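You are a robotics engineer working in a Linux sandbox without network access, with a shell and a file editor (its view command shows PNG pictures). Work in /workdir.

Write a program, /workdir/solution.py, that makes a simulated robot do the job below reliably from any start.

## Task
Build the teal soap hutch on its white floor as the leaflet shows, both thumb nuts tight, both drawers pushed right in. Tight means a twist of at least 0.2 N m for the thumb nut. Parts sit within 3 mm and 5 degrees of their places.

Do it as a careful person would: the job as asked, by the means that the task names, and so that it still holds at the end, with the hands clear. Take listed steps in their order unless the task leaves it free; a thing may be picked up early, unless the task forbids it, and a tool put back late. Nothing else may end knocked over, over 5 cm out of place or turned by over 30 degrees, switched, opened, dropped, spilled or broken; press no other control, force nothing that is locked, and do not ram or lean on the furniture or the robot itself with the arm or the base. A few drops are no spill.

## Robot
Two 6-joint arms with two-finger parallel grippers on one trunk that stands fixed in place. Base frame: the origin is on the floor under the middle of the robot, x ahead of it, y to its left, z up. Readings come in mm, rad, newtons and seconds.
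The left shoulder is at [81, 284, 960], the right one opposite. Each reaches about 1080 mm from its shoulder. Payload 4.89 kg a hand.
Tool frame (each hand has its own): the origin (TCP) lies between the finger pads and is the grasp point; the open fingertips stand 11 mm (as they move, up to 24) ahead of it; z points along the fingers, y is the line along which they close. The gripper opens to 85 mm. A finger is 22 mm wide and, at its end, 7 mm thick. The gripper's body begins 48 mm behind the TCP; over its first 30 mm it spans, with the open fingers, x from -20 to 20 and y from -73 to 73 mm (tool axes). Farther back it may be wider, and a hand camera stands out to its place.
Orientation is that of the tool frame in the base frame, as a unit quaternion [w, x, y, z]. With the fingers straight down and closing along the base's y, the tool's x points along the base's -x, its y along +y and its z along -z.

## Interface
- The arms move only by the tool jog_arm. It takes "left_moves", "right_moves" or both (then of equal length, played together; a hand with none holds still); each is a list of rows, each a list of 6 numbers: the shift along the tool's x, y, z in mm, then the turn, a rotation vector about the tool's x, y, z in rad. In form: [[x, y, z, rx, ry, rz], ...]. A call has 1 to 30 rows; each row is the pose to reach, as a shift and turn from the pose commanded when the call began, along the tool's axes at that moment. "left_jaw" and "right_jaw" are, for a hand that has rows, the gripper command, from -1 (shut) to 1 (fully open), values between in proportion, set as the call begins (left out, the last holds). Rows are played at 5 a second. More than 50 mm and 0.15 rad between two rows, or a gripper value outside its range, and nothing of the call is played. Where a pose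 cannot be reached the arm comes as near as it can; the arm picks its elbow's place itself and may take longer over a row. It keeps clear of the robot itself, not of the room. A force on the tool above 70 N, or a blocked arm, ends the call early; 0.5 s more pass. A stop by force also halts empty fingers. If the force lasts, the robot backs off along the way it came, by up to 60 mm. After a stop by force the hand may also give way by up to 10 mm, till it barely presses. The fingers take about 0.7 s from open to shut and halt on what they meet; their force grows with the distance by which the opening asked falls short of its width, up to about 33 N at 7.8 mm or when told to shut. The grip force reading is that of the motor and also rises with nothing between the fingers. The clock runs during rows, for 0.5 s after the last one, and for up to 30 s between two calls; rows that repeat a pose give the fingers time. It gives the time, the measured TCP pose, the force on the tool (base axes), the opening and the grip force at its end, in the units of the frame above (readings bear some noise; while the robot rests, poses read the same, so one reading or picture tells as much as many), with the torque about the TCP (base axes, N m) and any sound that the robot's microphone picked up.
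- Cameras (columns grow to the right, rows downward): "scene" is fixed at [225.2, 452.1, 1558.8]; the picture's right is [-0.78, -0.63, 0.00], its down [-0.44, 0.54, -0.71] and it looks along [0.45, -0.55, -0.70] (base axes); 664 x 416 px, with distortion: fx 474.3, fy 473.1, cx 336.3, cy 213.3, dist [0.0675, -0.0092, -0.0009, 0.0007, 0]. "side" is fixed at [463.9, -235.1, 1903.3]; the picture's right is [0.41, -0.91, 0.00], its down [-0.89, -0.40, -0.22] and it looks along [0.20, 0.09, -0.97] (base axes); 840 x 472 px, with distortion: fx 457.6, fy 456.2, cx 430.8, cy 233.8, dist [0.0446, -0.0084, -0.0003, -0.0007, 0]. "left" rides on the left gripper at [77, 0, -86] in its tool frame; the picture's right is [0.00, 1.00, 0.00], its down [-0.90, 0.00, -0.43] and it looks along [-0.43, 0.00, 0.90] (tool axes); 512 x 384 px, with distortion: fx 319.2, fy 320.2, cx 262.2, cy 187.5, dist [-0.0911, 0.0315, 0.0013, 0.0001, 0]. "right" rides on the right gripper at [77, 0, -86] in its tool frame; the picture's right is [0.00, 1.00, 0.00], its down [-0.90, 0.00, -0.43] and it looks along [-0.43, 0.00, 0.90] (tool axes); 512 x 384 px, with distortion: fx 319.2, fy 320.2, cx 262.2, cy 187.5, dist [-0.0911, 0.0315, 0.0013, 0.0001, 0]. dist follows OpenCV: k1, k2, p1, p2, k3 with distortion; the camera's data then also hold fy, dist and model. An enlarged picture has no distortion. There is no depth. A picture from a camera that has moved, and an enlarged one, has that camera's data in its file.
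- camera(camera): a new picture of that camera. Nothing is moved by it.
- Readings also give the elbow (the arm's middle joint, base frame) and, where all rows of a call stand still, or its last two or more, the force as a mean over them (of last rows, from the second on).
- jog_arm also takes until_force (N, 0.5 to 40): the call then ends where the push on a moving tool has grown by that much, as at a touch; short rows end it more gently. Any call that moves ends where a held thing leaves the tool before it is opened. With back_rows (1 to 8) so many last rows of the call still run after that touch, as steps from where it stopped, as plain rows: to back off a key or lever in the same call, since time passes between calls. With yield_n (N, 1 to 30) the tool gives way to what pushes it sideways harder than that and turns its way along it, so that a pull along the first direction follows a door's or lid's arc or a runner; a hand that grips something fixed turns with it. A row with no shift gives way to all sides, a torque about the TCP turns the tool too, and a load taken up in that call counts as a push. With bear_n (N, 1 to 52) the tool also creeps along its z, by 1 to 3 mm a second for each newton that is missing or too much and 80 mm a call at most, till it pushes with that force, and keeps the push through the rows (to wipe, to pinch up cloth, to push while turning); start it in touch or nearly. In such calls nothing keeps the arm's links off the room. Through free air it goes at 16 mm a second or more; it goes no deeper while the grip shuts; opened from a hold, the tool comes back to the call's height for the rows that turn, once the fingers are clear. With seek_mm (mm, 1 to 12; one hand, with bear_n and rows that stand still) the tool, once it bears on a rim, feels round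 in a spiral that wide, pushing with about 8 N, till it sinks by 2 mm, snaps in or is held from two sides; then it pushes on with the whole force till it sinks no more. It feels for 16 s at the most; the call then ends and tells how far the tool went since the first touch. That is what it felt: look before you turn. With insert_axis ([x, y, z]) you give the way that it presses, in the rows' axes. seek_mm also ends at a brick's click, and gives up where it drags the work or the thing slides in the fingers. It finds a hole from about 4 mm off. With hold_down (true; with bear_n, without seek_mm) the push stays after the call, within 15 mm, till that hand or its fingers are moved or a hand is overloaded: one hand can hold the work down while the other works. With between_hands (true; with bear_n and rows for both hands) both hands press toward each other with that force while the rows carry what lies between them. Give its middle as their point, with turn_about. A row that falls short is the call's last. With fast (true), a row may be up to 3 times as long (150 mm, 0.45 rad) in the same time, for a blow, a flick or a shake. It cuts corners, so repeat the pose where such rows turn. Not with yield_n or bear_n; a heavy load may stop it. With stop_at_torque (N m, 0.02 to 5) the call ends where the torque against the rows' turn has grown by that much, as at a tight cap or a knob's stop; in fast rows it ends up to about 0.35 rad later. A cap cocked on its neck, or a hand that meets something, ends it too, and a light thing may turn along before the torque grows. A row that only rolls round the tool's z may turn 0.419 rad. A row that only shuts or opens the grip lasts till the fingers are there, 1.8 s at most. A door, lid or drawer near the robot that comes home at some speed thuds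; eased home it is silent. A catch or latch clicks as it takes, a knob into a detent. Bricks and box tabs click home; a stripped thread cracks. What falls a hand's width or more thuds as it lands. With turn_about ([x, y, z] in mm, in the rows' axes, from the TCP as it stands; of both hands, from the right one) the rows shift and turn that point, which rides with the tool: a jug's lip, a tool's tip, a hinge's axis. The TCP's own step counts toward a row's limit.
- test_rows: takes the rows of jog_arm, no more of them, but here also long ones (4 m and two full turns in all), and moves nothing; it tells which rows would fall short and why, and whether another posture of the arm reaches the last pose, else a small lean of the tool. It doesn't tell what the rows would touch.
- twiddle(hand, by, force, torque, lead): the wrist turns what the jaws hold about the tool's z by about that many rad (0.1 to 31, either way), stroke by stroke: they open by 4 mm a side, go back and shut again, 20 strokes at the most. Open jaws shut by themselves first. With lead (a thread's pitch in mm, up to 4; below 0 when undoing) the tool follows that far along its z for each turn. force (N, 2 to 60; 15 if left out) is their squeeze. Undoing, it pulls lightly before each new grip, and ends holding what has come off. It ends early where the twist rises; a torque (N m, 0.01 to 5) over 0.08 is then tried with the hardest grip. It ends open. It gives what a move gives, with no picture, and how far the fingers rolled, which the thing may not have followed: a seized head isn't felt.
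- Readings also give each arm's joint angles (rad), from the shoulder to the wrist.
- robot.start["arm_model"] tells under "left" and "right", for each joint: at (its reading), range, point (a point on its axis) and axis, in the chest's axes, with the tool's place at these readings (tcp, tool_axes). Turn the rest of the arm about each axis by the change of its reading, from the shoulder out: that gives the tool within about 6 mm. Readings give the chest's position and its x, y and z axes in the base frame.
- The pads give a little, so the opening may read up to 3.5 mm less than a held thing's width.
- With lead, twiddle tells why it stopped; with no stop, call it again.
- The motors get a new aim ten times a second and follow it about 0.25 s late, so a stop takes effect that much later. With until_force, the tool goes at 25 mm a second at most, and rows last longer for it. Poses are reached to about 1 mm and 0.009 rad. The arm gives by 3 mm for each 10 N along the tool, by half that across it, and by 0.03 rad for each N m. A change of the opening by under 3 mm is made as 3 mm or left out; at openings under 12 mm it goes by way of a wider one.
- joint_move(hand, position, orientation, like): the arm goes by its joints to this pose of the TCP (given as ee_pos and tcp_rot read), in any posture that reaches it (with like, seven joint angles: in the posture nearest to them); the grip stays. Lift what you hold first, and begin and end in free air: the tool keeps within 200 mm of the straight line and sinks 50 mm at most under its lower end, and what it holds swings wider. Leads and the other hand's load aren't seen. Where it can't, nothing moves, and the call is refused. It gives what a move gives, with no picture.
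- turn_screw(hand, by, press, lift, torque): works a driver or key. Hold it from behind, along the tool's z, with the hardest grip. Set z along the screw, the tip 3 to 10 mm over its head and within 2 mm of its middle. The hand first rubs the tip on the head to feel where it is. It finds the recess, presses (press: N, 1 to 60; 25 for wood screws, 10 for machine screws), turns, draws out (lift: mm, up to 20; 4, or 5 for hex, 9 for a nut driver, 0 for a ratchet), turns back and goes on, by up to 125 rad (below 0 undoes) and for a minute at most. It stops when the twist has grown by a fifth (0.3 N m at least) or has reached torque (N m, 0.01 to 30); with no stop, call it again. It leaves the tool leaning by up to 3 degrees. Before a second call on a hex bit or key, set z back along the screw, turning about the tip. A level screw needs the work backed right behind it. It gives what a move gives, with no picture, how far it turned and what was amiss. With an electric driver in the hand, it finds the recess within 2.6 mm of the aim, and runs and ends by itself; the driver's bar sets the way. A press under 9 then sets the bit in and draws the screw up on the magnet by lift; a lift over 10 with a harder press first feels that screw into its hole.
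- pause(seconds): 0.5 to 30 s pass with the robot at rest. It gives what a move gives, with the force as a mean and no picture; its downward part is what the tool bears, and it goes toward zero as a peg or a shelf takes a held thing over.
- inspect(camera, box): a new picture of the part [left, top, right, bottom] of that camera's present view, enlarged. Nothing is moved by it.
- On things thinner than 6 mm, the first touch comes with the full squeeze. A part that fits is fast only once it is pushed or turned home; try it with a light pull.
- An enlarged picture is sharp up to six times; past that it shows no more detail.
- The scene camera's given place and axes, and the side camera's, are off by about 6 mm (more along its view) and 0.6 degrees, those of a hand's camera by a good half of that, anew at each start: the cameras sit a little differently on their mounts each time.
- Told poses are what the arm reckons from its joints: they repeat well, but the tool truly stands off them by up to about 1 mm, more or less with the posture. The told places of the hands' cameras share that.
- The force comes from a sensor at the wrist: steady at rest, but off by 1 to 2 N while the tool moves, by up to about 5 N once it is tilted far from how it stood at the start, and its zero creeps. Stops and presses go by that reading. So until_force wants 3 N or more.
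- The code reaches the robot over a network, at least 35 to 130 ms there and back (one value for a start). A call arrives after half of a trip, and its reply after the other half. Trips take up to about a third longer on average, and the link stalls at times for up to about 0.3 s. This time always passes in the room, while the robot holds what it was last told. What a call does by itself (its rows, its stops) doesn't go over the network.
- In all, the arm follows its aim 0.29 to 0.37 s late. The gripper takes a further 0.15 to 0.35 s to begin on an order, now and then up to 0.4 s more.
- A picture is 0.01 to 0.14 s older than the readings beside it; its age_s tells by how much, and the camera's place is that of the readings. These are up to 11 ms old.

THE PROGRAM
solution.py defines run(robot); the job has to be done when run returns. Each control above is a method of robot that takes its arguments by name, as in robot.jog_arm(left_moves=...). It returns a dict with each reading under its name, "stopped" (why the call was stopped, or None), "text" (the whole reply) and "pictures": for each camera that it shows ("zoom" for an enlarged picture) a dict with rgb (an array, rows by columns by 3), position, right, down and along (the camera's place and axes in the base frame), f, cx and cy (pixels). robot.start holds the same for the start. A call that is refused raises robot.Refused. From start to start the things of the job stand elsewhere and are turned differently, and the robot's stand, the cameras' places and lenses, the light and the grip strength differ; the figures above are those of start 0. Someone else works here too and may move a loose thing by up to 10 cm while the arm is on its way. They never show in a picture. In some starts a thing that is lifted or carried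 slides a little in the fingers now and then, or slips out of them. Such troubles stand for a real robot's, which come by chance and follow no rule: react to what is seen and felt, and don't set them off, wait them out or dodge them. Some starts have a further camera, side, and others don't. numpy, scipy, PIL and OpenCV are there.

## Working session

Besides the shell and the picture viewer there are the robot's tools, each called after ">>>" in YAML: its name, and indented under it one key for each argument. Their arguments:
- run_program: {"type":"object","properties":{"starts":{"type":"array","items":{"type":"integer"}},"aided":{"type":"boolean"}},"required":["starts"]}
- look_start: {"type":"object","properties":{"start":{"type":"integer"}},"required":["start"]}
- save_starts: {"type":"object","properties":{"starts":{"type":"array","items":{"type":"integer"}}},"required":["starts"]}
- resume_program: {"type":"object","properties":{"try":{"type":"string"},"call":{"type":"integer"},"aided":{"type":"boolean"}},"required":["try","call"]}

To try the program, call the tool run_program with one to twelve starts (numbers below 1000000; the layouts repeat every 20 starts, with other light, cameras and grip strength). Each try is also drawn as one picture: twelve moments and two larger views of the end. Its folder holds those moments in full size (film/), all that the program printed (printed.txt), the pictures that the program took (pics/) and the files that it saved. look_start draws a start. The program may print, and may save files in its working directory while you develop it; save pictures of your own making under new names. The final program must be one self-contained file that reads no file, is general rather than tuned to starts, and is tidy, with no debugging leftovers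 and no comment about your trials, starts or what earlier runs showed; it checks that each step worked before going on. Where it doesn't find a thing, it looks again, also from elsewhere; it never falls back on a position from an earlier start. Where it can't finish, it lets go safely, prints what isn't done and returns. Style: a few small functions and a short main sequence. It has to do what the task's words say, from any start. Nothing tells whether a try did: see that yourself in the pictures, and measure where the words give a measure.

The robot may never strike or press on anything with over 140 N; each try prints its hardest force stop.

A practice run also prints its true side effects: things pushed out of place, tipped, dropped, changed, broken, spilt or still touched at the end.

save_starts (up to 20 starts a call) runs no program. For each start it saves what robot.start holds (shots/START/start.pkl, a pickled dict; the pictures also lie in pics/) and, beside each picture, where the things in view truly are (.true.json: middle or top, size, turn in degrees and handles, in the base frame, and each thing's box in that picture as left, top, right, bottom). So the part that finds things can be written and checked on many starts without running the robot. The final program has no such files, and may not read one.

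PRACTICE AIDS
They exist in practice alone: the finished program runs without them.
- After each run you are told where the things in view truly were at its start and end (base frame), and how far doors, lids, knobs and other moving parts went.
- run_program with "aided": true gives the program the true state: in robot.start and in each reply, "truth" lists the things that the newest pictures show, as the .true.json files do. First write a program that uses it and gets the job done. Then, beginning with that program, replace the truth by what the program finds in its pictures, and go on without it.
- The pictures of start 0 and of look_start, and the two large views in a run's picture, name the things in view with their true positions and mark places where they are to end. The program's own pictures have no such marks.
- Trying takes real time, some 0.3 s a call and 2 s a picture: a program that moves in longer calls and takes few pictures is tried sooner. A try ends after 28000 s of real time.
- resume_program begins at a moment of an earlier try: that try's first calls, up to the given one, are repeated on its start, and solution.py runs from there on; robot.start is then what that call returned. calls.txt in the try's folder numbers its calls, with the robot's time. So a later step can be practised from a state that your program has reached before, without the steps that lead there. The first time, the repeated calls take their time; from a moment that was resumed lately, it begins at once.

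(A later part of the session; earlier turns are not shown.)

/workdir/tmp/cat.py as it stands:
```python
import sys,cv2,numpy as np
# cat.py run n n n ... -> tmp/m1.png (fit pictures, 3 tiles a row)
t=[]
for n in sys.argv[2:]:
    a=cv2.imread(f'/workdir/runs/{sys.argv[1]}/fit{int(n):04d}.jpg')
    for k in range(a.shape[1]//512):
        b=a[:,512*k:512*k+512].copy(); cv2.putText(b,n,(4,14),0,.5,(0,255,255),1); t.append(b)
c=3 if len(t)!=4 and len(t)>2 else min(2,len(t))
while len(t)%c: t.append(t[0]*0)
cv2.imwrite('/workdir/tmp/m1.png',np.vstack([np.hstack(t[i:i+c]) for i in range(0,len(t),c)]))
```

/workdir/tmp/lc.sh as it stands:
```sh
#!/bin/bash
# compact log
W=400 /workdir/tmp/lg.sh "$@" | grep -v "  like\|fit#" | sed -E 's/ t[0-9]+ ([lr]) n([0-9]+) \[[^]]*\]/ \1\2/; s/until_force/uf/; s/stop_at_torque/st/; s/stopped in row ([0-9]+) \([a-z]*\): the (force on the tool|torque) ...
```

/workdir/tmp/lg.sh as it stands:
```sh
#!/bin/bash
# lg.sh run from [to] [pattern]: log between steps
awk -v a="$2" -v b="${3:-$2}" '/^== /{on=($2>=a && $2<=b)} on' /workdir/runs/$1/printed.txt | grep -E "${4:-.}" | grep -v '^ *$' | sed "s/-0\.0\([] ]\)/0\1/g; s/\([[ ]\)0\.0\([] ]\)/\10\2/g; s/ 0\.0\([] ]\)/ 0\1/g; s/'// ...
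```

```bash
cd /workdir; W=175 tmp/lc.sh 023_start52 10 11 | head -150
```

```text
== 10 nut from call 304
plan nut: right cost 6.4 pt [0 0 4] tilt 40 lean 0 2.0s
#305 r26 {jaw: -0.04} -> [624.0 -74.3 821.8] F[-0.6 0.4 -0.9] T[-0.16 -0.16 -0.08] o41.6
#307 r1  -> [636.7 -72.9 805.7] F[-0.5 0.2 -0.8] T[-0.14 -0.15 -0.07] o41.6
#308 r10 {uf: 8} -> [667.4 -72.7 768.9] F[-0.8 0.8 -1.1] T[-0.19 -0.21 -0.11] o41.6
#309 r3 {jaw: -1.0} -> [667.4 -72.7 768.9] F[-0.7 1.0 -1.3] T[-0.19 -0.22 -0.11] o26.8
#310 r4  -> [667.2 -72.8 798.6] F[-0.2 0.8 -2.1] T[-0.20 -0.17 -0.13] o26.8
#311 r21  -> [913.9 -320.9 1010.7] F[0.1 0.8 0.6] T[-0.22 0.01 -0.07] o26.8
#312 l7 {jaw: 1.0} -> [638.6 -148.7 1260.1] F[-0.2 1.4 -0.6] T[-0.20 -0.06 -0.07] o85.0
meas#314 nut held err [-1.4 0 -0.7] rel [0.7 -0.2 -0.6] tilt 0 yaw -21.0 [-13.6 2.8 44.0 0 -0.2 60.1]
#315 r4  -> [927.3 -323.8 983.7] F[-0.4 0.5 0.3] T[-0.17 -0.05 -0.07] o26.8
#318 l10 {jaw: 1.0} -> [832.1 56.5 1171.9] F[-0.8 -1.0 -0.4] T[0.03 -0.12 0.08] o85.0
meas#319 nut held err [-0.5 0.9 0.7] rel [1.6 0.7 0.8] tilt 0 yaw -21.0 [0.3 0.7 16.4 0 -0.3 60.1]
#320 r1 {uf: 7} -> [927.4 -324.0 982.6] F[0 1.0 0.4] T[-0.21 -0.02 -0.10] o26.8
#321 r8 {uf: 7} -> [927.5 -324.5 973.0] F[2.0 0.7 -0.9] T[-0.25 0.03 -0.05] o26.8
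#322 r6 {uf: 4} -> [928.1 -324.4 972.8] F[1.5 0.1 1.9] T[-0.17 0.08 -0.05] o26.8 STOP5
meas#324 nut held err [-1.0 1.0 -0.1] rel [1.1 0.7 0] tilt 0 yaw -21.0 [1.0 1.2 5.6 1.8 -3.0 60.0]
#325 r19 {st: 0.3, jaw: -1.0} -> [925.1 -307.6 973.6] F[2.9 0.5 -2.4] T[-0.17 -0.42 0.04] o26.4
#326 r19 {jaw: -0.04} -> [926.6 -324.4 968.2] F[0.3 0.8 0.8] T[-0.18 0.03 -0.05] o40.8
#327 r19 {st: 0.3, jaw: -1.0} -> [922.1 -317.6 968.0] F[0.3 0.7 -0.9] T[-0.18 -0.16 -0.10] o26.4 STOP13
#328 r11 {jaw: -0.04} -> [927.3 -323.6 967.9] F[-0.5 0.5 0.9] T[-0.15 -0.07 -0.09] o40.4
#329 r19 {st: 0.3, jaw: -1.0} -> [925.9 -307.8 968.1] F[2.3 0.7 -2.2] T[-0.34 -0.17 0.02] o25.2
#330 r19 {jaw: -0.04} -> [927.8 -323.9 967.4] F[0.4 0.4 1.2] T[-0.20 0.05 -0.03] o41.6
#331 r19 {st: 0.3, jaw: -1.0} -> [925.9 -307.8 967.8] F[1.3 -0.3 -2.4] T[-0.30 -0.32 0.07] o27.2
#332 r19 {jaw: -0.04} -> [928.3 -324.6 968.3] F[0.3 0.4 0.3] T[-0.11 0.02 -0.01] o41.2
#333 r19 {st: 0.3, jaw: -1.0} -> [926.0 -307.8 968.1] F[1.4 0 -1.6] T[-0.27 -0.20 0.12] o25.2 STOP19
#334 r19 {jaw: -0.04} -> [927.5 -323.9 968.0] F[-0.2 0 0.7] T[-0.10 -0.03 -0.06] o41.6
#335 r19 {st: 0.3, jaw: -1.0} -> [925.8 -307.5 968.0] F[1.9 -0.7 -2.3] T[-0.32 -0.23 0.10] o27.2
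#336 r19 {jaw: -0.04} -> [927.4 -323.7 968.2] F[0.1 0.4 0.8] T[-0.13 0.00 -0.06] o41.2
#337 r19 {st: 0.3, jaw: -1.0} -> [925.7 -307.5 968.3] F[1.9 -0.4 -2.0] T[-0.33 -0.23 0.08] o25.2
#338 r19 {jaw: -0.04} -> [928.3 -323.9 968.1] F[-0.4 0.1 0.3] T[-0.06 -0.07 -0.08] o41.6
#339 r19 {st: 0.3, jaw: -1.0} -> [925.9 -307.6 968.2] F[1.3 -0.4 -3.0] T[-0.33 -0.27 0.08] o27.2 STOP19
#340 r19 {jaw: -0.04} -> [926.8 -324.0 968.2] F[-0.8 0.2 0.5] T[-0.10 -0.11 -0.14] o41.2
#341 r19 {st: 0.3, jaw: -1.0} -> [925.9 -307.3 968.0] F[2.3 -0.6 -1.2] T[-0.28 -0.22 0.11] o25.2
#342 r19 {jaw: -0.04} -> [927.4 -323.9 967.9] F[-0.4 0.2 0.6] T[-0.09 -0.04 -0.08] o41.6
#343 r19 {st: 0.3, jaw: -1.0} -> [926.0 -307.9 968.0] F[2.2 -0.2 -1.8] T[-0.29 -0.20 0.06] o27.2
#344 r19 {jaw: -0.04} -> [928.0 -324.2 968.0] F[-0.4 0.5 0.6] T[-0.14 -0.07 -0.10] o41.2
#345 r19 {st: 0.3, jaw: -1.0} -> [925.8 -307.5 967.9] F[2.8 -0.4 -1.5] T[-0.25 -0.17 0.05] o25.2
#346 r19 {jaw: -0.04} -> [928.0 -324.4 968.0] F[-0.3 0.6 0.8] T[-0.17 -0.04 -0.09] o41.6
#347 r19 {st: 0.3, jaw: -1.0} -> [925.7 -307.7 967.9] F[2.7 -0.1 -1.8] T[-0.31 -0.15 0.05] o27.2
#348 r19 {jaw: -0.04} -> [927.8 -323.6 968.1] F[-0.3 0.3 1.3] T[-0.16 -0.02 -0.09] o41.2
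#349 r19 {st: 0.3, jaw: -1.0} -> [926.0 -307.7 968.1] F[2.7 -0.6 -1.6] T[-0.28 -0.20 0.06] o25.2
#350 r19 {jaw: -0.04} -> [928.3 -324.4 967.3] F[0.1 0.4 0.8] T[-0.14 0.01 -0.03] o41.6
#351 r19 {st: 0.3, jaw: -1.0} -> [926.1 -307.7 967.7] F[2.7 0.1 -1.5] T[-0.30 -0.16 0.01] o27.2
#352 r19 {jaw: -0.04} -> [928.0 -324.5 967.9] F[0 0.4 0.7] T[-0.11 -0.03 -0.07] o41.2
#353 r19 {st: 0.3, jaw: -1.0} -> [926.1 -307.6 967.7] F[2.8 -0.2 -1.3] T[-0.35 -0.10 0.01] o25.2
#354 r19 {jaw: -0.04} -> [927.6 -323.9 967.8] F[-0.3 0.4 1.2] T[-0.16 -0.01 -0.10] o41.6
#355 r19 {st: 0.3, jaw: -1.0} -> [925.9 -307.6 968.0] F[3.2 0.1 -1.6] T[-0.31 -0.15 -0.01] o27.2
#356 r19 {jaw: -0.04} -> [927.8 -323.7 967.7] F[0.2 0.5 0.7] T[-0.13 0.03 -0.07] o41.2
#357 r19 {st: 0.3, jaw: -1.0} -> [924.1 -310.1 967.7] F[2.2 -0.1 -2.2] T[-0.28 -0.07 -0.11] o25.2 STOP17
#358 r16 {jaw: -0.04} -> [927.0 -324.3 968.5] F[0.2 0.4 1.5] T[-0.20 0.05 -0.04] o41.6
#359 r19 {st: 0.3, jaw: -1.0} -> [925.5 -307.4 968.8] F[3.2 0.1 -1.1] T[-0.32 -0.14 0.01] o25.2
#360 r19 {jaw: -0.04} -> [927.2 -324.0 968.1] F[0.2 0.6 1.1] T[-0.19 0.04 -0.06] o41.6
#361 r19 {st: 0.3, jaw: -1.0} -> [926.0 -307.5 968.0] F[3.3 -0.3 -1.0] T[-0.26 -0.04 -0.01] o27.2
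#362 r19 {jaw: -0.04} -> [927.7 -324.4 967.8] F[-0.7 0.8 0.5] T[-0.15 -0.07 -0.12] o41.2
#363 r19 {st: 0.3, jaw: -1.0} -> [925.7 -307.7 967.8] F[2.2 -0.2 -2.0] T[-0.34 -0.14 0.15] o25.2
#364 r19 {jaw: -0.04} -> [927.7 -323.8 968.0] F[0 0.8 1.0] T[-0.19 0.00 -0.08] o41.6
#365 r19 {st: 0.3, jaw: -1.0} -> [924.5 -305.9 969.1] F[-2.8 2.2 -0.8] T[-0.33 0.00 0.60] o26.0
#366 r19 {jaw: -0.04} -> [927.9 -324.3 967.8] F[0.5 0.6 0.5] T[-0.13 0.03 -0.03] o40.8
#367 r19 {st: 0.3, jaw: -1.0} -> [925.6 -322.7 968.0] F[-0.4 -3.2 1.3] T[-0.20 -0.05 -0.06] o25.6 STOP9
#368 r6 {jaw: -0.04} -> [928.2 -323.6 967.6] F[-0.4 0.1 0.9] T[-0.10 -0.03 -0.09] o40.8
#369 r19 {st: 0.3, jaw: -1.0} -> [925.6 -322.6 968.2] F[0.3 -2.4 0.4] T[-0.27 -0.09 -0.12] o26.0 STOP9
#370 r3 {jaw: -0.04} -> [925.8 -321.8 968.1] F[-0.6 0.2 0.5] T[-0.11 -0.09 -0.11] o40.8
#371 r8 {uf: 5} -> [908.6 -338.7 999.8] F[0.5 0.2 0] T[-0.08 0.05 -0.05] o40.8
meas#373 nut free err [-1.9 0 0.1] rel [0.8 -0.3 0.2] tilt 0 yaw -64.0 [-0.1 -0.3 -0.2 0 -0.1 0]
== 11 nut from call 373
plan nut: right cost 7.9 pt [0 0 4] tilt 40 lean 0 1.5s
#374 r22 {jaw: -0.04} -> [699.5 112.7 825.4] F[0.1 0.1 -1.2] T[-0.11 -0.16 -0.09] o40.8
#376 r1  -> [712.8 114.7 807.7] F[-0.9 0.2 -0.8] T[-0.09 -0.20 -0.08] o40.8
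#377 r10 {uf: 8} -> [744.3 114.6 770.7] F[-0.5 0.7 -0.8] T[-0.15 -0.15 -0.11] o40.8
#378 r3 {jaw: -1.0} -> [744.3 114.6 770.8] F[-0.7 1.0 -0.8] T[-0.13 -0.20 -0.11] o26.4
#379 r3  -> [744.0 114.6 800.5] F[-0.5 0.5 -1.7] T[-0.14 -0.18 -0.12] o26.4
#380 r24  -> [912.6 -51.1 1012.8] F[-0.1 0.4 0.7] T[-0.18 0.02 -0.08] o26.4
#381 l19 {jaw: 1.0} -> [593.2 -43.8 1260.0] F[0.3 2.1 -0.4] T[-0.25 0.00 -0.13] o85.0
meas#383 nut held err [-3.2 -0.9 -0.7] rel [-0.6 -1.2 -0.6] tilt 0 yaw 75.0 [-17.7 1.9 44.0 0.2 0 60.4]
#384 r5  -> [930.3 -53.2 985.6] F[-0.2 0.6 0.3] T[-0.15 -0.02 -0.08] o26.4
#387 l20 {jaw: 1.0} -> [793.2 474.9 1240.1] F[-1.0 -0.5 -0.4] T[-0.01 -0.14 0.09] o85.0
meas#388 nut held err [-3.2 -0.8 -0.6] rel [-0.5 -1.0 -0.5] tilt 0 yaw 75.0 [0.4 1.0 16.1 0.2 -0.2 60.4]
#389 r1 {uf: 7} -> [928.8 -52.9 985.6] F[0.5 0.3 0.4] T[-0.13 0.06 -0.01] o26.4
#390 r8 {uf: 7} -> [928.8 -52.9 979.7] F[0.4 0.7 6.5] T[-0.16 0.03 -0.03] o26.4
#391 r6 {uf: 4} -> [928.5 -53.3 979.4] F[0.3 0.5 2.3] T[-0.27 0.11 -0.03] o26.0 STOP5
meas#393 nut held err [-3.4 -0.7 -0.1] rel [-0.8 -1.0 0.1] tilt 1 yaw 78.0 [-0.8 1.0 10.7 0.1 -0.3 60.4]
#394 r1  -> [930.1 -53.7 975.5] F[0.4 0.4 0.6] T[-0.19 0.07 -0.01] o25.6
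#395 r2  -> [930.0 -53.5 984.5] F[0.3 0.5 -0.1] T[-0.14 0.01 -0.08] o25.6
#396 r4  -> [914.9 -53.8 1012.4] F[0.4 0.3 0.2] T[-0.11 0.04 -0.06] o25.6
meas#398 nut held err [-3.0 0 -1.4] rel [-0.4 -0.3 -1.3] tilt 2 yaw 78.0 [-14.5 -0.3 43.3 -0.2 0.1 59.9]
#399 r4  -> [929.9 -53.6 985.1] F[0 0.4 0.6] T[-0.18 0.00 -0.06] o25.6
#402 l7 {jaw: 1.0} -> [741.3 287.9 1170.8] F[-0.5 0.2 -0.6] T[-0.09 -0.09 0.04] o85.0
meas#403 nut held err [-3.0 -0.2 -0.8] rel [-0.4 -0.4 -0.6] tilt 2 yaw 78.0 [0.5 0.6 16.0 -0.3 0 59.9]
#404 r1 {uf: 7} -> [929.9 -53.6 984.7] F[0 0.3 0.5] T[-0.15 0.02 -0.06] o25.6
#405 r8 {uf: 7} -> [929.9 -53.9 975.9] F[0.4 0.7 0.9] T[-0.23 0.08 -0.05] o25.6
#406 r6 {uf: 4} -> [930.1 -54.0 974.8] F[0.8 0.8 1.7] T[-0.13 0.13 -0.07] o25.6 STOP6
meas#408 nut held err [-3.3 -0.1 -1.1] rel [-0.7 -0.4 -0.5] tilt 0 yaw 79.0 [0.3 1.0 5.6 1.7 -2.3 59.8]
#409 r19 {st: 0.3, jaw: -1.0} -> [923.4 -43.1 974.8] F[3.9 2.8 1.1] T[-0.12 -0.14 -0.03] o25.2
#410 r19 {jaw: -0.04} -> [930.2 -54.1 969.8] F[-0.2 0.7 1.0] T[-0.19 -0.02 -0.11] o41.6
#411 r19 {st: 0.3, jaw: -1.0} -> [924.3 -44.1 970.2] F[3.0 -0.1 -0.6] T[-0.14 -0.11 0.00] o25.2
#412 r19 {jaw: -0.04} -> [930.4 -53.7 970.0] F[0.3 0.3 0.7] T[-0.10 0.02 -0.04] o41.2
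#413 r19 {st: 0.3, jaw: -1.0} -> [923.8 -44.3 970.6] F[4.6 0.2 -0.2] T[-0.15 -0.05 0.02] o25.2
#414 r19 {jaw: -0.04} -> [930.2 -53.8 969.8] F[0.3 0.2 0.7] T[-0.10 0.02 -0.05] o41.2
#415 r19 {st: 0.3, jaw: -1.0} -> [924.1 -44.3 970.4] F[3.3 0.2 0] T[-0.18 -0.12 0.00] o25.2
#416 r19 {jaw: -0.04} -> [930.0 -53.4 969.4] F[-0.2 0.6 0.7] T[-0.12 -0.01 -0.08] o41.2
#417 r19 {st: 0.3, jaw: -1.0} -> [924.4 -44.7 970.5] F[3.3 0.7 -0.5] T[-0.18 -0.06 0.02] o25.2
#418 r19 {jaw: -0.04} -> [929.8 -53.9 969.5] F[0.6 0.5 1.2] T[-0.17 0.09 -0.02] o41.2
#419 r19 {st: 0.3, jaw: -1.0} -> [924.2 -44.3 969.9] F[3.2 0.2 -1.9] T[-0.11 -0.08 -0.02] o25.2
#420 r19 {jaw: -0.04} -> [930.4 -53.6 969.4] F[0.1 0 1.1] T[-0.11 0.02 -0.03] o41.2
#421 r19 {st: 0.3, jaw: -1.0} -> [924.7 -44.7 970.1] F[4.6 0.3 -1.5] T[-0.08 -0.12 -0.01] o25.2
#422 r19 {jaw: -0.04} -> [930.0 -53.7 969.5] F[-0.1 0.1 0.5] T[-0.07 -0.04 -0.05] o41.2
#423 r19 {st: 0.3, jaw: -1.0} -> [924.1 -44.5 970.2] F[4.5 -0.6 -1.5] T[-0.06 -0.16 0.06] o25.2
#424 r19 {jaw: -0.04} -> [929.8 -53.7 969.7] F[-0.5 0.1 0.5] T[-0.09 -0.04 -0.08] o41.2
#425 r19 {st: 0.3, jaw: -1.0} -> [924.2 -44.3 970.3] F[2.9 -0.3 -0.6] T[-0.19 -0.10 -0.02] o25.2
#426 r19 {jaw: -0.04} -> [930.4 -54.0 969.8] F[-0.1 0.1 0.3] T[-0.06 -0.04 -0.04] o41.2
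#427 r19 {st: 0.3, jaw: -1.0} -> [923.9 -44.2 970.6] F[4.5 0 -0.5] T[-0.18 -0.10 -0.01] o25.2
#428 r19 {jaw: -0.04} -> [930.2 -54.0 969.9] F[0.2 0.4 1.0] T[-0.15 0.03 -0.05] o41.2
#429 r19 {st: 0.3, jaw: -1.0} -> [924.7 -44.5 970.5] F[4.3 -1.9 -0.3] T[-0.09 -0.14 0.05] o25.2
#430 r19 {jaw: -0.04} -> [930.1 -53.4 969.7] F[0.3 0.2 0.4] T[-0.07 0.01 -0.05] o41.2
#431 r19 {st: 0.3, jaw: -1.0} -> [924.9 -43.9 970.4] F[4.5 0.1 -0.5] T[-0.11 -0.23 -0.01] o25.2
#432 r19 {jaw: -0.04} -> [930.2 -53.1 969.6] F[-0.2 0.2 1.0] T[-0.13 -0.04 -0.08] o41.2
#433 r19 {st: 0.3, jaw: -1.0} -> [925.2 -45.1 970.0] F[4.1 0.1 -0.8] T[-0.14 -0.17 -0.01] o25.2
#434 r19 {jaw: -0.04} -> [930.2 -53.7 969.2] F[-0.1 0.4 0.4] T[-0.10 -0.04 -0.09] o41.2
#435 r19 {st: 0.3, jaw: -1.0} -> [924.8 -44.4 969.9] F[3.3 -0.2 -1.9] T[-0.21 -0.10 -0.03] o25.2
#436 r19 {jaw: -0.04} -> [930.4 -53.4 970.1] F[-0.5 0.2 0.7] T[-0.10 -0.05 -0.11] o41.2
#437 r19 {st: 0.3, jaw: -1.0} -> [924.6 -44.9 970.4] F[5.4 1.0 -0.1] T[-0.22 -0.19 0.01] o25.2
#438 r19 {jaw: -0.04} -> [930.0 -53.4 970.2] F[0.1 -0.1 0.8] T[-0.07 0.01 -0.07] o41.6
#439 r19 {st: 0.3, jaw: -1.0} -> [924.7 -45.1 970.1] F[5.5 0.1 0.5] T[-0.17 -0.08 -0.02] o25.2
#440 r19 {jaw: -0.04} -> [930.4 -53.7 968.9] F[0.3 0.7 1.0] T[-0.17 0.02 -0.07] o41.2
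#441 r19 {st: 0.3, jaw: -1.0} -> [925.0 -44.9 969.5] F[4.6 0.3 -1.6] T[-0.04 -0.28 -0.01] o25.2
#442 r19 {jaw: -0.04} -> [930.1 -53.4 969.7] F[0 -0.1 0.5] T[-0.05 -0.04 -0.02] o41.6
#443 r19 {st: 0.3, jaw: -1.0} -> [924.8 -44.8 970.3] F[4.8 0.2 -0.9] T[-0.13 -0.18 0.02] o25.2
#444 r19 {jaw: -0.04} -> [930.1 -53.8 969.3] F[0.3 0.9 0.3] T[-0.16 -0.01 -0.07] o41.6
#445 r19 {st: 0.3, jaw: -1.0} -> [924.4 -45.0 970.0] F[5.4 0.3 -2.0] T[-0.18 -0.11 -0.05] o25.2
#446 r19 {jaw: -0.04} -> [930.1 -53.5 969.3] F[0 0.6 0.5] T[-0.11 -0.01 -0.07] o41.6
#447 r19 {st: 0.3, jaw: -1.0} -> [924.7 -44.6 969.7] F[2.9 -0.6 -2.4] T[-0.12 -0.30 -0.01] o25.2
#448 r19 {jaw: -0.04} -> [930.2 -53.7 969.5] F[0.1 0.6 0.8] T[-0.17 -0.01 -0.06] o41.6
#449 r19 {st: 0.3, jaw: -1.0} -> [924.4 -44.5 970.1] F[4.8 0 -2.2] T[0.03 -0.25 0.02] o25.2
#450 r19 {jaw: -0.04} -> [930.1 -53.8 969.7] F[0 0.9 0.5] T[-0.16 -0.02 -0.09] o41.2
#451 r19 {st: 0.3, jaw: -1.0} -> [924.9 -44.9 970.1] F[4.4 0.2 -2.1] T[0.04 -0.28 0.00] o25.2
#452 r19 {jaw: -0.04} -> [930.2 -54.2 970.0] F[0.8 0.6 0.3] T[-0.13 0.05 -0.02] o41.6
#453 r19 {st: 0.3, jaw: -1.0} -> [924.5 -44.8 970.5] F[5.3 0.3 -0.2] T[-0.23 -0.28 0.02] o25.2
#454 r19 {jaw: -0.04} -> [930.4 -53.6 969.4] F[0.1 0.5 0.3] T[-0.12 -0.02 -0.07] o41.6
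#455 r19 {st: 0.3, jaw: -1.0} -> [924.6 -44.3 969.9] F[4.1 0.9 -2.0] T[-0.31 -0.18 0.00] o25.2
#456 r19 {jaw: -0.04} -> [930.1 -53.7 969.6] F[0 0.7 0.4] T[-0.16 -0.02 -0.07] o41.6
#457 r19 {st: 0.3, jaw: -1.0} -> [923.3 -42.2 970.3] F[-0.3 3.7 -1.9] T[-0.12 -0.23 -0.02] o26.4
#458 r19 {jaw: -0.04} -> [930.4 -53.6 969.5] F[0.4 0.5 0.6] T[-0.14 0.04 -0.04] o40.8
#459 r19 {st: 0.3, jaw: -1.0} -> [920.4 -41.2 978.4] F[-7.8 4.0 10.4] T[-0.25 -0.22 -0.06] o0.0
#460 r3 {jaw: -0.04} -> [919.0 -41.1 977.9] F[-0.3 0.5 -3.1] T[-0.26 -0.29 -0.07] o40.8
the nut does not get tight
#461 r10 {uf: 5} -> [898.7 -32.7 1005.6] F[-0.2 0.4 -2.7] T[-0.21 -0.25 -0.10] o40.8
#462 l13 {jaw: 1.0} -> [613.4 329.9 1160.9] F[0.6 0.6 -0.6] T[-0.07 0.06 -0.01] o85.0
#463 r13 {jaw: 1.0} -> [613.4 -260.5 1160.2] F[-0.1 0.5 -1.1] T[-0.08 -0.05 -0.04] o84.8
#466 r10 {jaw: 1.0} -> [613.3 -559.9 1159.6] F[0 0.6 -0.8] T[-0.11 -0.02 -0.06] o84.8
```

```bash
cd /workdir; ls runs/023_start52 | head -20; ls runs/023_start52/film
```

```text
calls.txt
film
film.png
fit0008.jpg
fit0028.jpg
fit0036.jpg
fit0041.jpg
fit0049.jpg
fit0052.jpg
fit0060.jpg
fit0065.jpg
fit0073.jpg
fit0076.jpg
fit0084.jpg
fit0089.jpg
fit0097.jpg
fit0099.jpg
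fit0107.jpg
fit0112.jpg
fit0120.jpg
00_0s.png
01_58s.png
02_121s.png
03_178s.png
04_228s.png
05_323s.png
06_404s.png
07_568s.png
08_711s.png
09_981s.png
10_1157s.png
11_1293s.png
```

View /workdir/runs/023_start52/film.png

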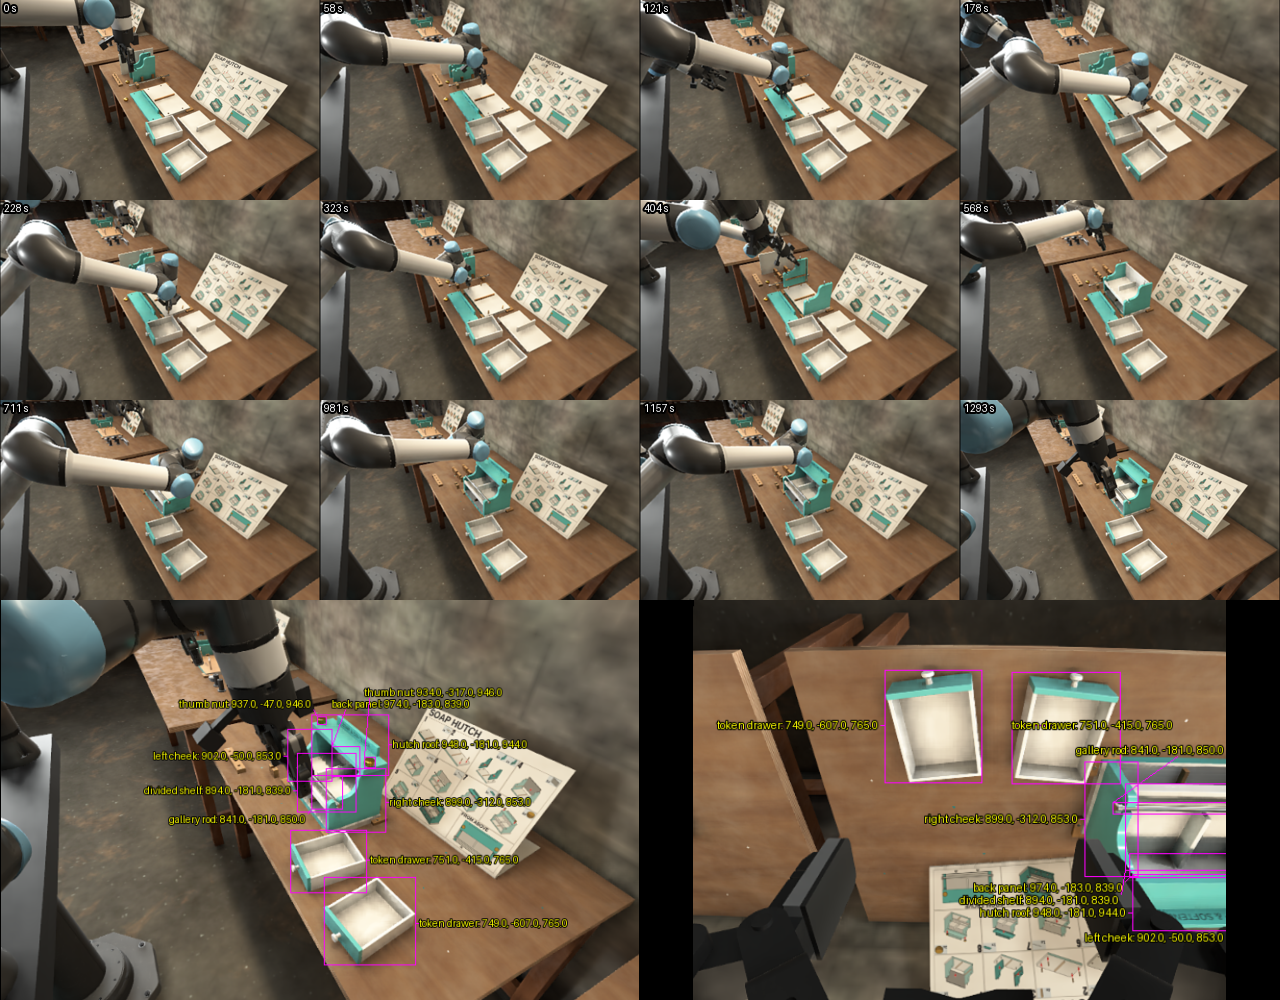

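```bash
cd /workdir; sed -n '455,461p' runs/023_start52/calls.txt | cut -c1-1500; grep -A0 "#45[79] " runs/023_start52/printed.txt; W=175 tmp/lc.sh 023_start47 10 11 | tail -42
```

```text
455 1252.9 s jog_arm
456 1258.5 s jog_arm
457 1263.7 s jog_arm
458 1268.7 s jog_arm
459 1273.7 s jog_arm
460 1277.0 s jog_arm
461 1279.7 s jog_arm
  #457 t1264 r n19 [-4.2 11.0 3.3 50.6 -1.1 67.5] {'stop_at_torque': 0.3, 'right_jaw': -1.0} -> [923.3 -42.2 970.3] F[-0.3 3.7 -1.9] T[-0.12 -0.23 -0.02] o26.4 g44  
--
  #459 t1274 r n19 [-4.2 11.1 3.3 50.6 -1.0 67.5] {'stop_at_torque': 0.3, 'right_jaw': -1.0} -> [920.4 -41.2 978.4] F[-7.8 4.0 10.4] T[-0.25 -0.22 -0.06] o0.0 g35  
#338 r19 {jaw: -0.04} -> [887.9 -419.1 965.0] F[-0.6 -0.4 0.3] T[0.08 -0.12 -0.02] o40.8
#339 r19 {st: 0.3, jaw: -1.0} -> [878.4 -414.1 964.7] F[0.1 -2.0 0.3] T[-0.15 0.11 0.02] o25.2
#340 r19 {jaw: -0.04} -> [887.7 -419.3 964.8] F[0.7 0 1.1] T[0.00 0.05 0.00] o41.2
#341 r19 {st: 0.3, jaw: -1.0} -> [878.7 -414.4 964.7] F[-1.0 -2.1 0.3] T[-0.09 0.08 0.02] o27.2
#342 r19 {jaw: -0.04} -> [887.7 -419.9 965.0] F[0.1 0.4 0.3] T[-0.04 -0.02 0.00] o40.8
#343 r19 {st: 0.3, jaw: -1.0} -> [878.9 -414.2 965.0] F[-0.9 -2.8 0] T[-0.16 -0.09 0.03] o25.2
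#344 r19 {jaw: -0.04} -> [888.4 -419.2 965.0] F[0.4 -0.6 0.1] T[0.11 0.03 -0.01] o41.2
#345 r19 {st: 0.3, jaw: -1.0} -> [878.8 -414.1 964.9] F[-0.8 -2.1 0.6] T[-0.17 0.09 0.01] o27.2
#346 r19 {jaw: -0.04} -> [887.7 -419.2 965.3] F[-0.8 0.2 0.7] T[-0.01 -0.13 -0.04] o40.8
#347 r19 {st: 0.3, jaw: -1.0} -> [878.7 -414.0 965.1] F[-2.1 -2.8 1.2] T[-0.26 -0.07 0.00] o25.2
#348 r19 {jaw: -0.04} -> [887.7 -419.1 965.0] F[0.2 -0.6 0.8] T[0.10 0.00 -0.01] o41.2
#349 r19 {st: 0.3, jaw: -1.0} -> [878.9 -414.1 964.8] F[-2.0 -1.2 -0.1] T[-0.23 -0.07 0.04] o27.2
#350 r19 {jaw: -0.04} -> [888.0 -419.6 965.1] F[0.4 0.3 0.9] T[-0.02 0.02 -0.02] o40.8
#351 r19 {st: 0.3, jaw: -1.0} -> [878.6 -414.3 964.8] F[-1.2 -1.9 0.2] T[-0.32 -0.03 -0.02] o25.2
#352 r19 {jaw: -0.04} -> [887.8 -419.3 965.3] F[0 -0.4 0.3] T[0.06 -0.03 -0.02] o41.2
#353 r19 {st: 0.3, jaw: -1.0} -> [878.9 -414.4 965.1] F[-0.7 -2.0 -1.0] T[-0.19 0.09 0.02] o27.2
#354 r19 {jaw: -0.04} -> [887.9 -419.7 965.3] F[0.1 -0.9 0.8] T[0.14 -0.03 -0.02] o41.2
#355 r19 {st: 0.3, jaw: -1.0} -> [879.1 -414.4 965.3] F[-1.5 -2.7 0] T[-0.36 -0.17 -0.01] o25.2
#356 r19 {jaw: -0.04} -> [887.8 -419.5 964.6] F[0.2 -0.3 0.2] T[0.05 0.00 0.00] o41.2
#357 r19 {st: 0.3, jaw: -1.0} -> [879.1 -414.4 964.7] F[-0.2 -1.8 0.1] T[-0.16 0.05 -0.01] o27.2
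#358 r19 {jaw: -0.04} -> [887.9 -419.5 965.2] F[-0.4 -0.4 -0.2] T[0.08 -0.09 0.01] o41.2
#359 r19 {st: 0.3, jaw: -1.0} -> [878.7 -414.1 964.8] F[-1.3 -2.2 0.4] T[-0.14 0.02 0.02] o25.2
#360 r19 {jaw: -0.04} -> [888.1 -419.5 964.7] F[-0.1 0.4 0.1] T[-0.04 -0.06 -0.02] o41.6
#361 r19 {st: 0.3, jaw: -1.0} -> [879.4 -414.3 964.7] F[-0.2 -2.5 0.2] T[-0.23 -0.09 0.01] o27.2
#362 r19 {jaw: -0.04} -> [887.5 -419.5 965.0] F[0.9 0.1 -0.2] T[0.01 0.09 -0.02] o41.2
#363 r19 {st: 0.3, jaw: -1.0} -> [878.9 -414.0 965.2] F[-0.5 -1.9 0.1] T[-0.23 -0.01 -0.01] o25.2
#364 r19 {jaw: -0.04} -> [887.9 -419.2 965.0] F[0.5 -0.1 0.8] T[0.03 0.06 -0.01] o41.6
#365 r19 {st: 0.3, jaw: -1.0} -> [879.0 -414.7 964.8] F[-0.7 -3.5 -0.2] T[-0.22 -0.02 0.04] o27.2
#366 r19 {jaw: -0.04} -> [887.8 -419.2 965.0] F[0.1 0.1 -0.7] T[-0.01 -0.02 -0.03] o41.2
#367 r19 {st: 0.3, jaw: -1.0} -> [879.7 -415.0 965.7] F[3.2 -5.0 1.6] T[0.00 -0.04 0.70] o25.6
#368 r19 {jaw: -0.04} -> [888.0 -419.1 965.2] F[0.2 -0.2 0.1] T[0.03 -0.02 -0.04] o40.8
#369 r19 {st: 0.3, jaw: -1.0} -> [877.6 -425.0 968.9] F[-3.9 -3.4 -1.8] T[0.00 0.27 -0.26] o0.0 STOP18
#370 r3 {jaw: -0.04} -> [876.7 -423.7 965.1] F[-2.0 2.7 -4.8] T[0.13 0.18 0.04] o41.2
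the nut does not get tight
#371 r10 {uf: 5} -> [878.6 -424.8 1014.1] F[0.1 0.1 0.3] T[0.00 -0.02 -0.01] o41.6
#372 l20 {jaw: 1.0} -> [612.5 330.6 1161.5] F[-0.6 -1.4 -0.6] T[0.22 -0.10 0.03] o85.0
#373 r22 {jaw: 1.0} -> [607.8 -266.9 1158.3] F[-0.2 0.4 1.3] T[-0.02 -0.07 -0.03] o85.0
truth [([900.0, -415.0, 957.0], -126.0, 2), ([710.0, 11.0, 748.0], 12.0, 0)] mine [885.0 -414.3 952.8]
0#26:0.0 1#49:0.0 2#73:0.0 3#97:0.0 4#122:0.0 5#145:0.0 6#169:0.0 7#202:0.0 8#228:0.0 9#266:0.0 FAILED #373   File "solution.py", line 825, in travel
raise Trouble(f"the {self.name} arm stopped on its way ({stopped})")
<run_path>.Trouble: the right arm stopped on its way (None)
| rec rod#234, rec thumb n#370 real 1678s
```

```bash
cd /workdir; python tmp/cat.py 023_start52 408 373
```

```text
(no output)
```

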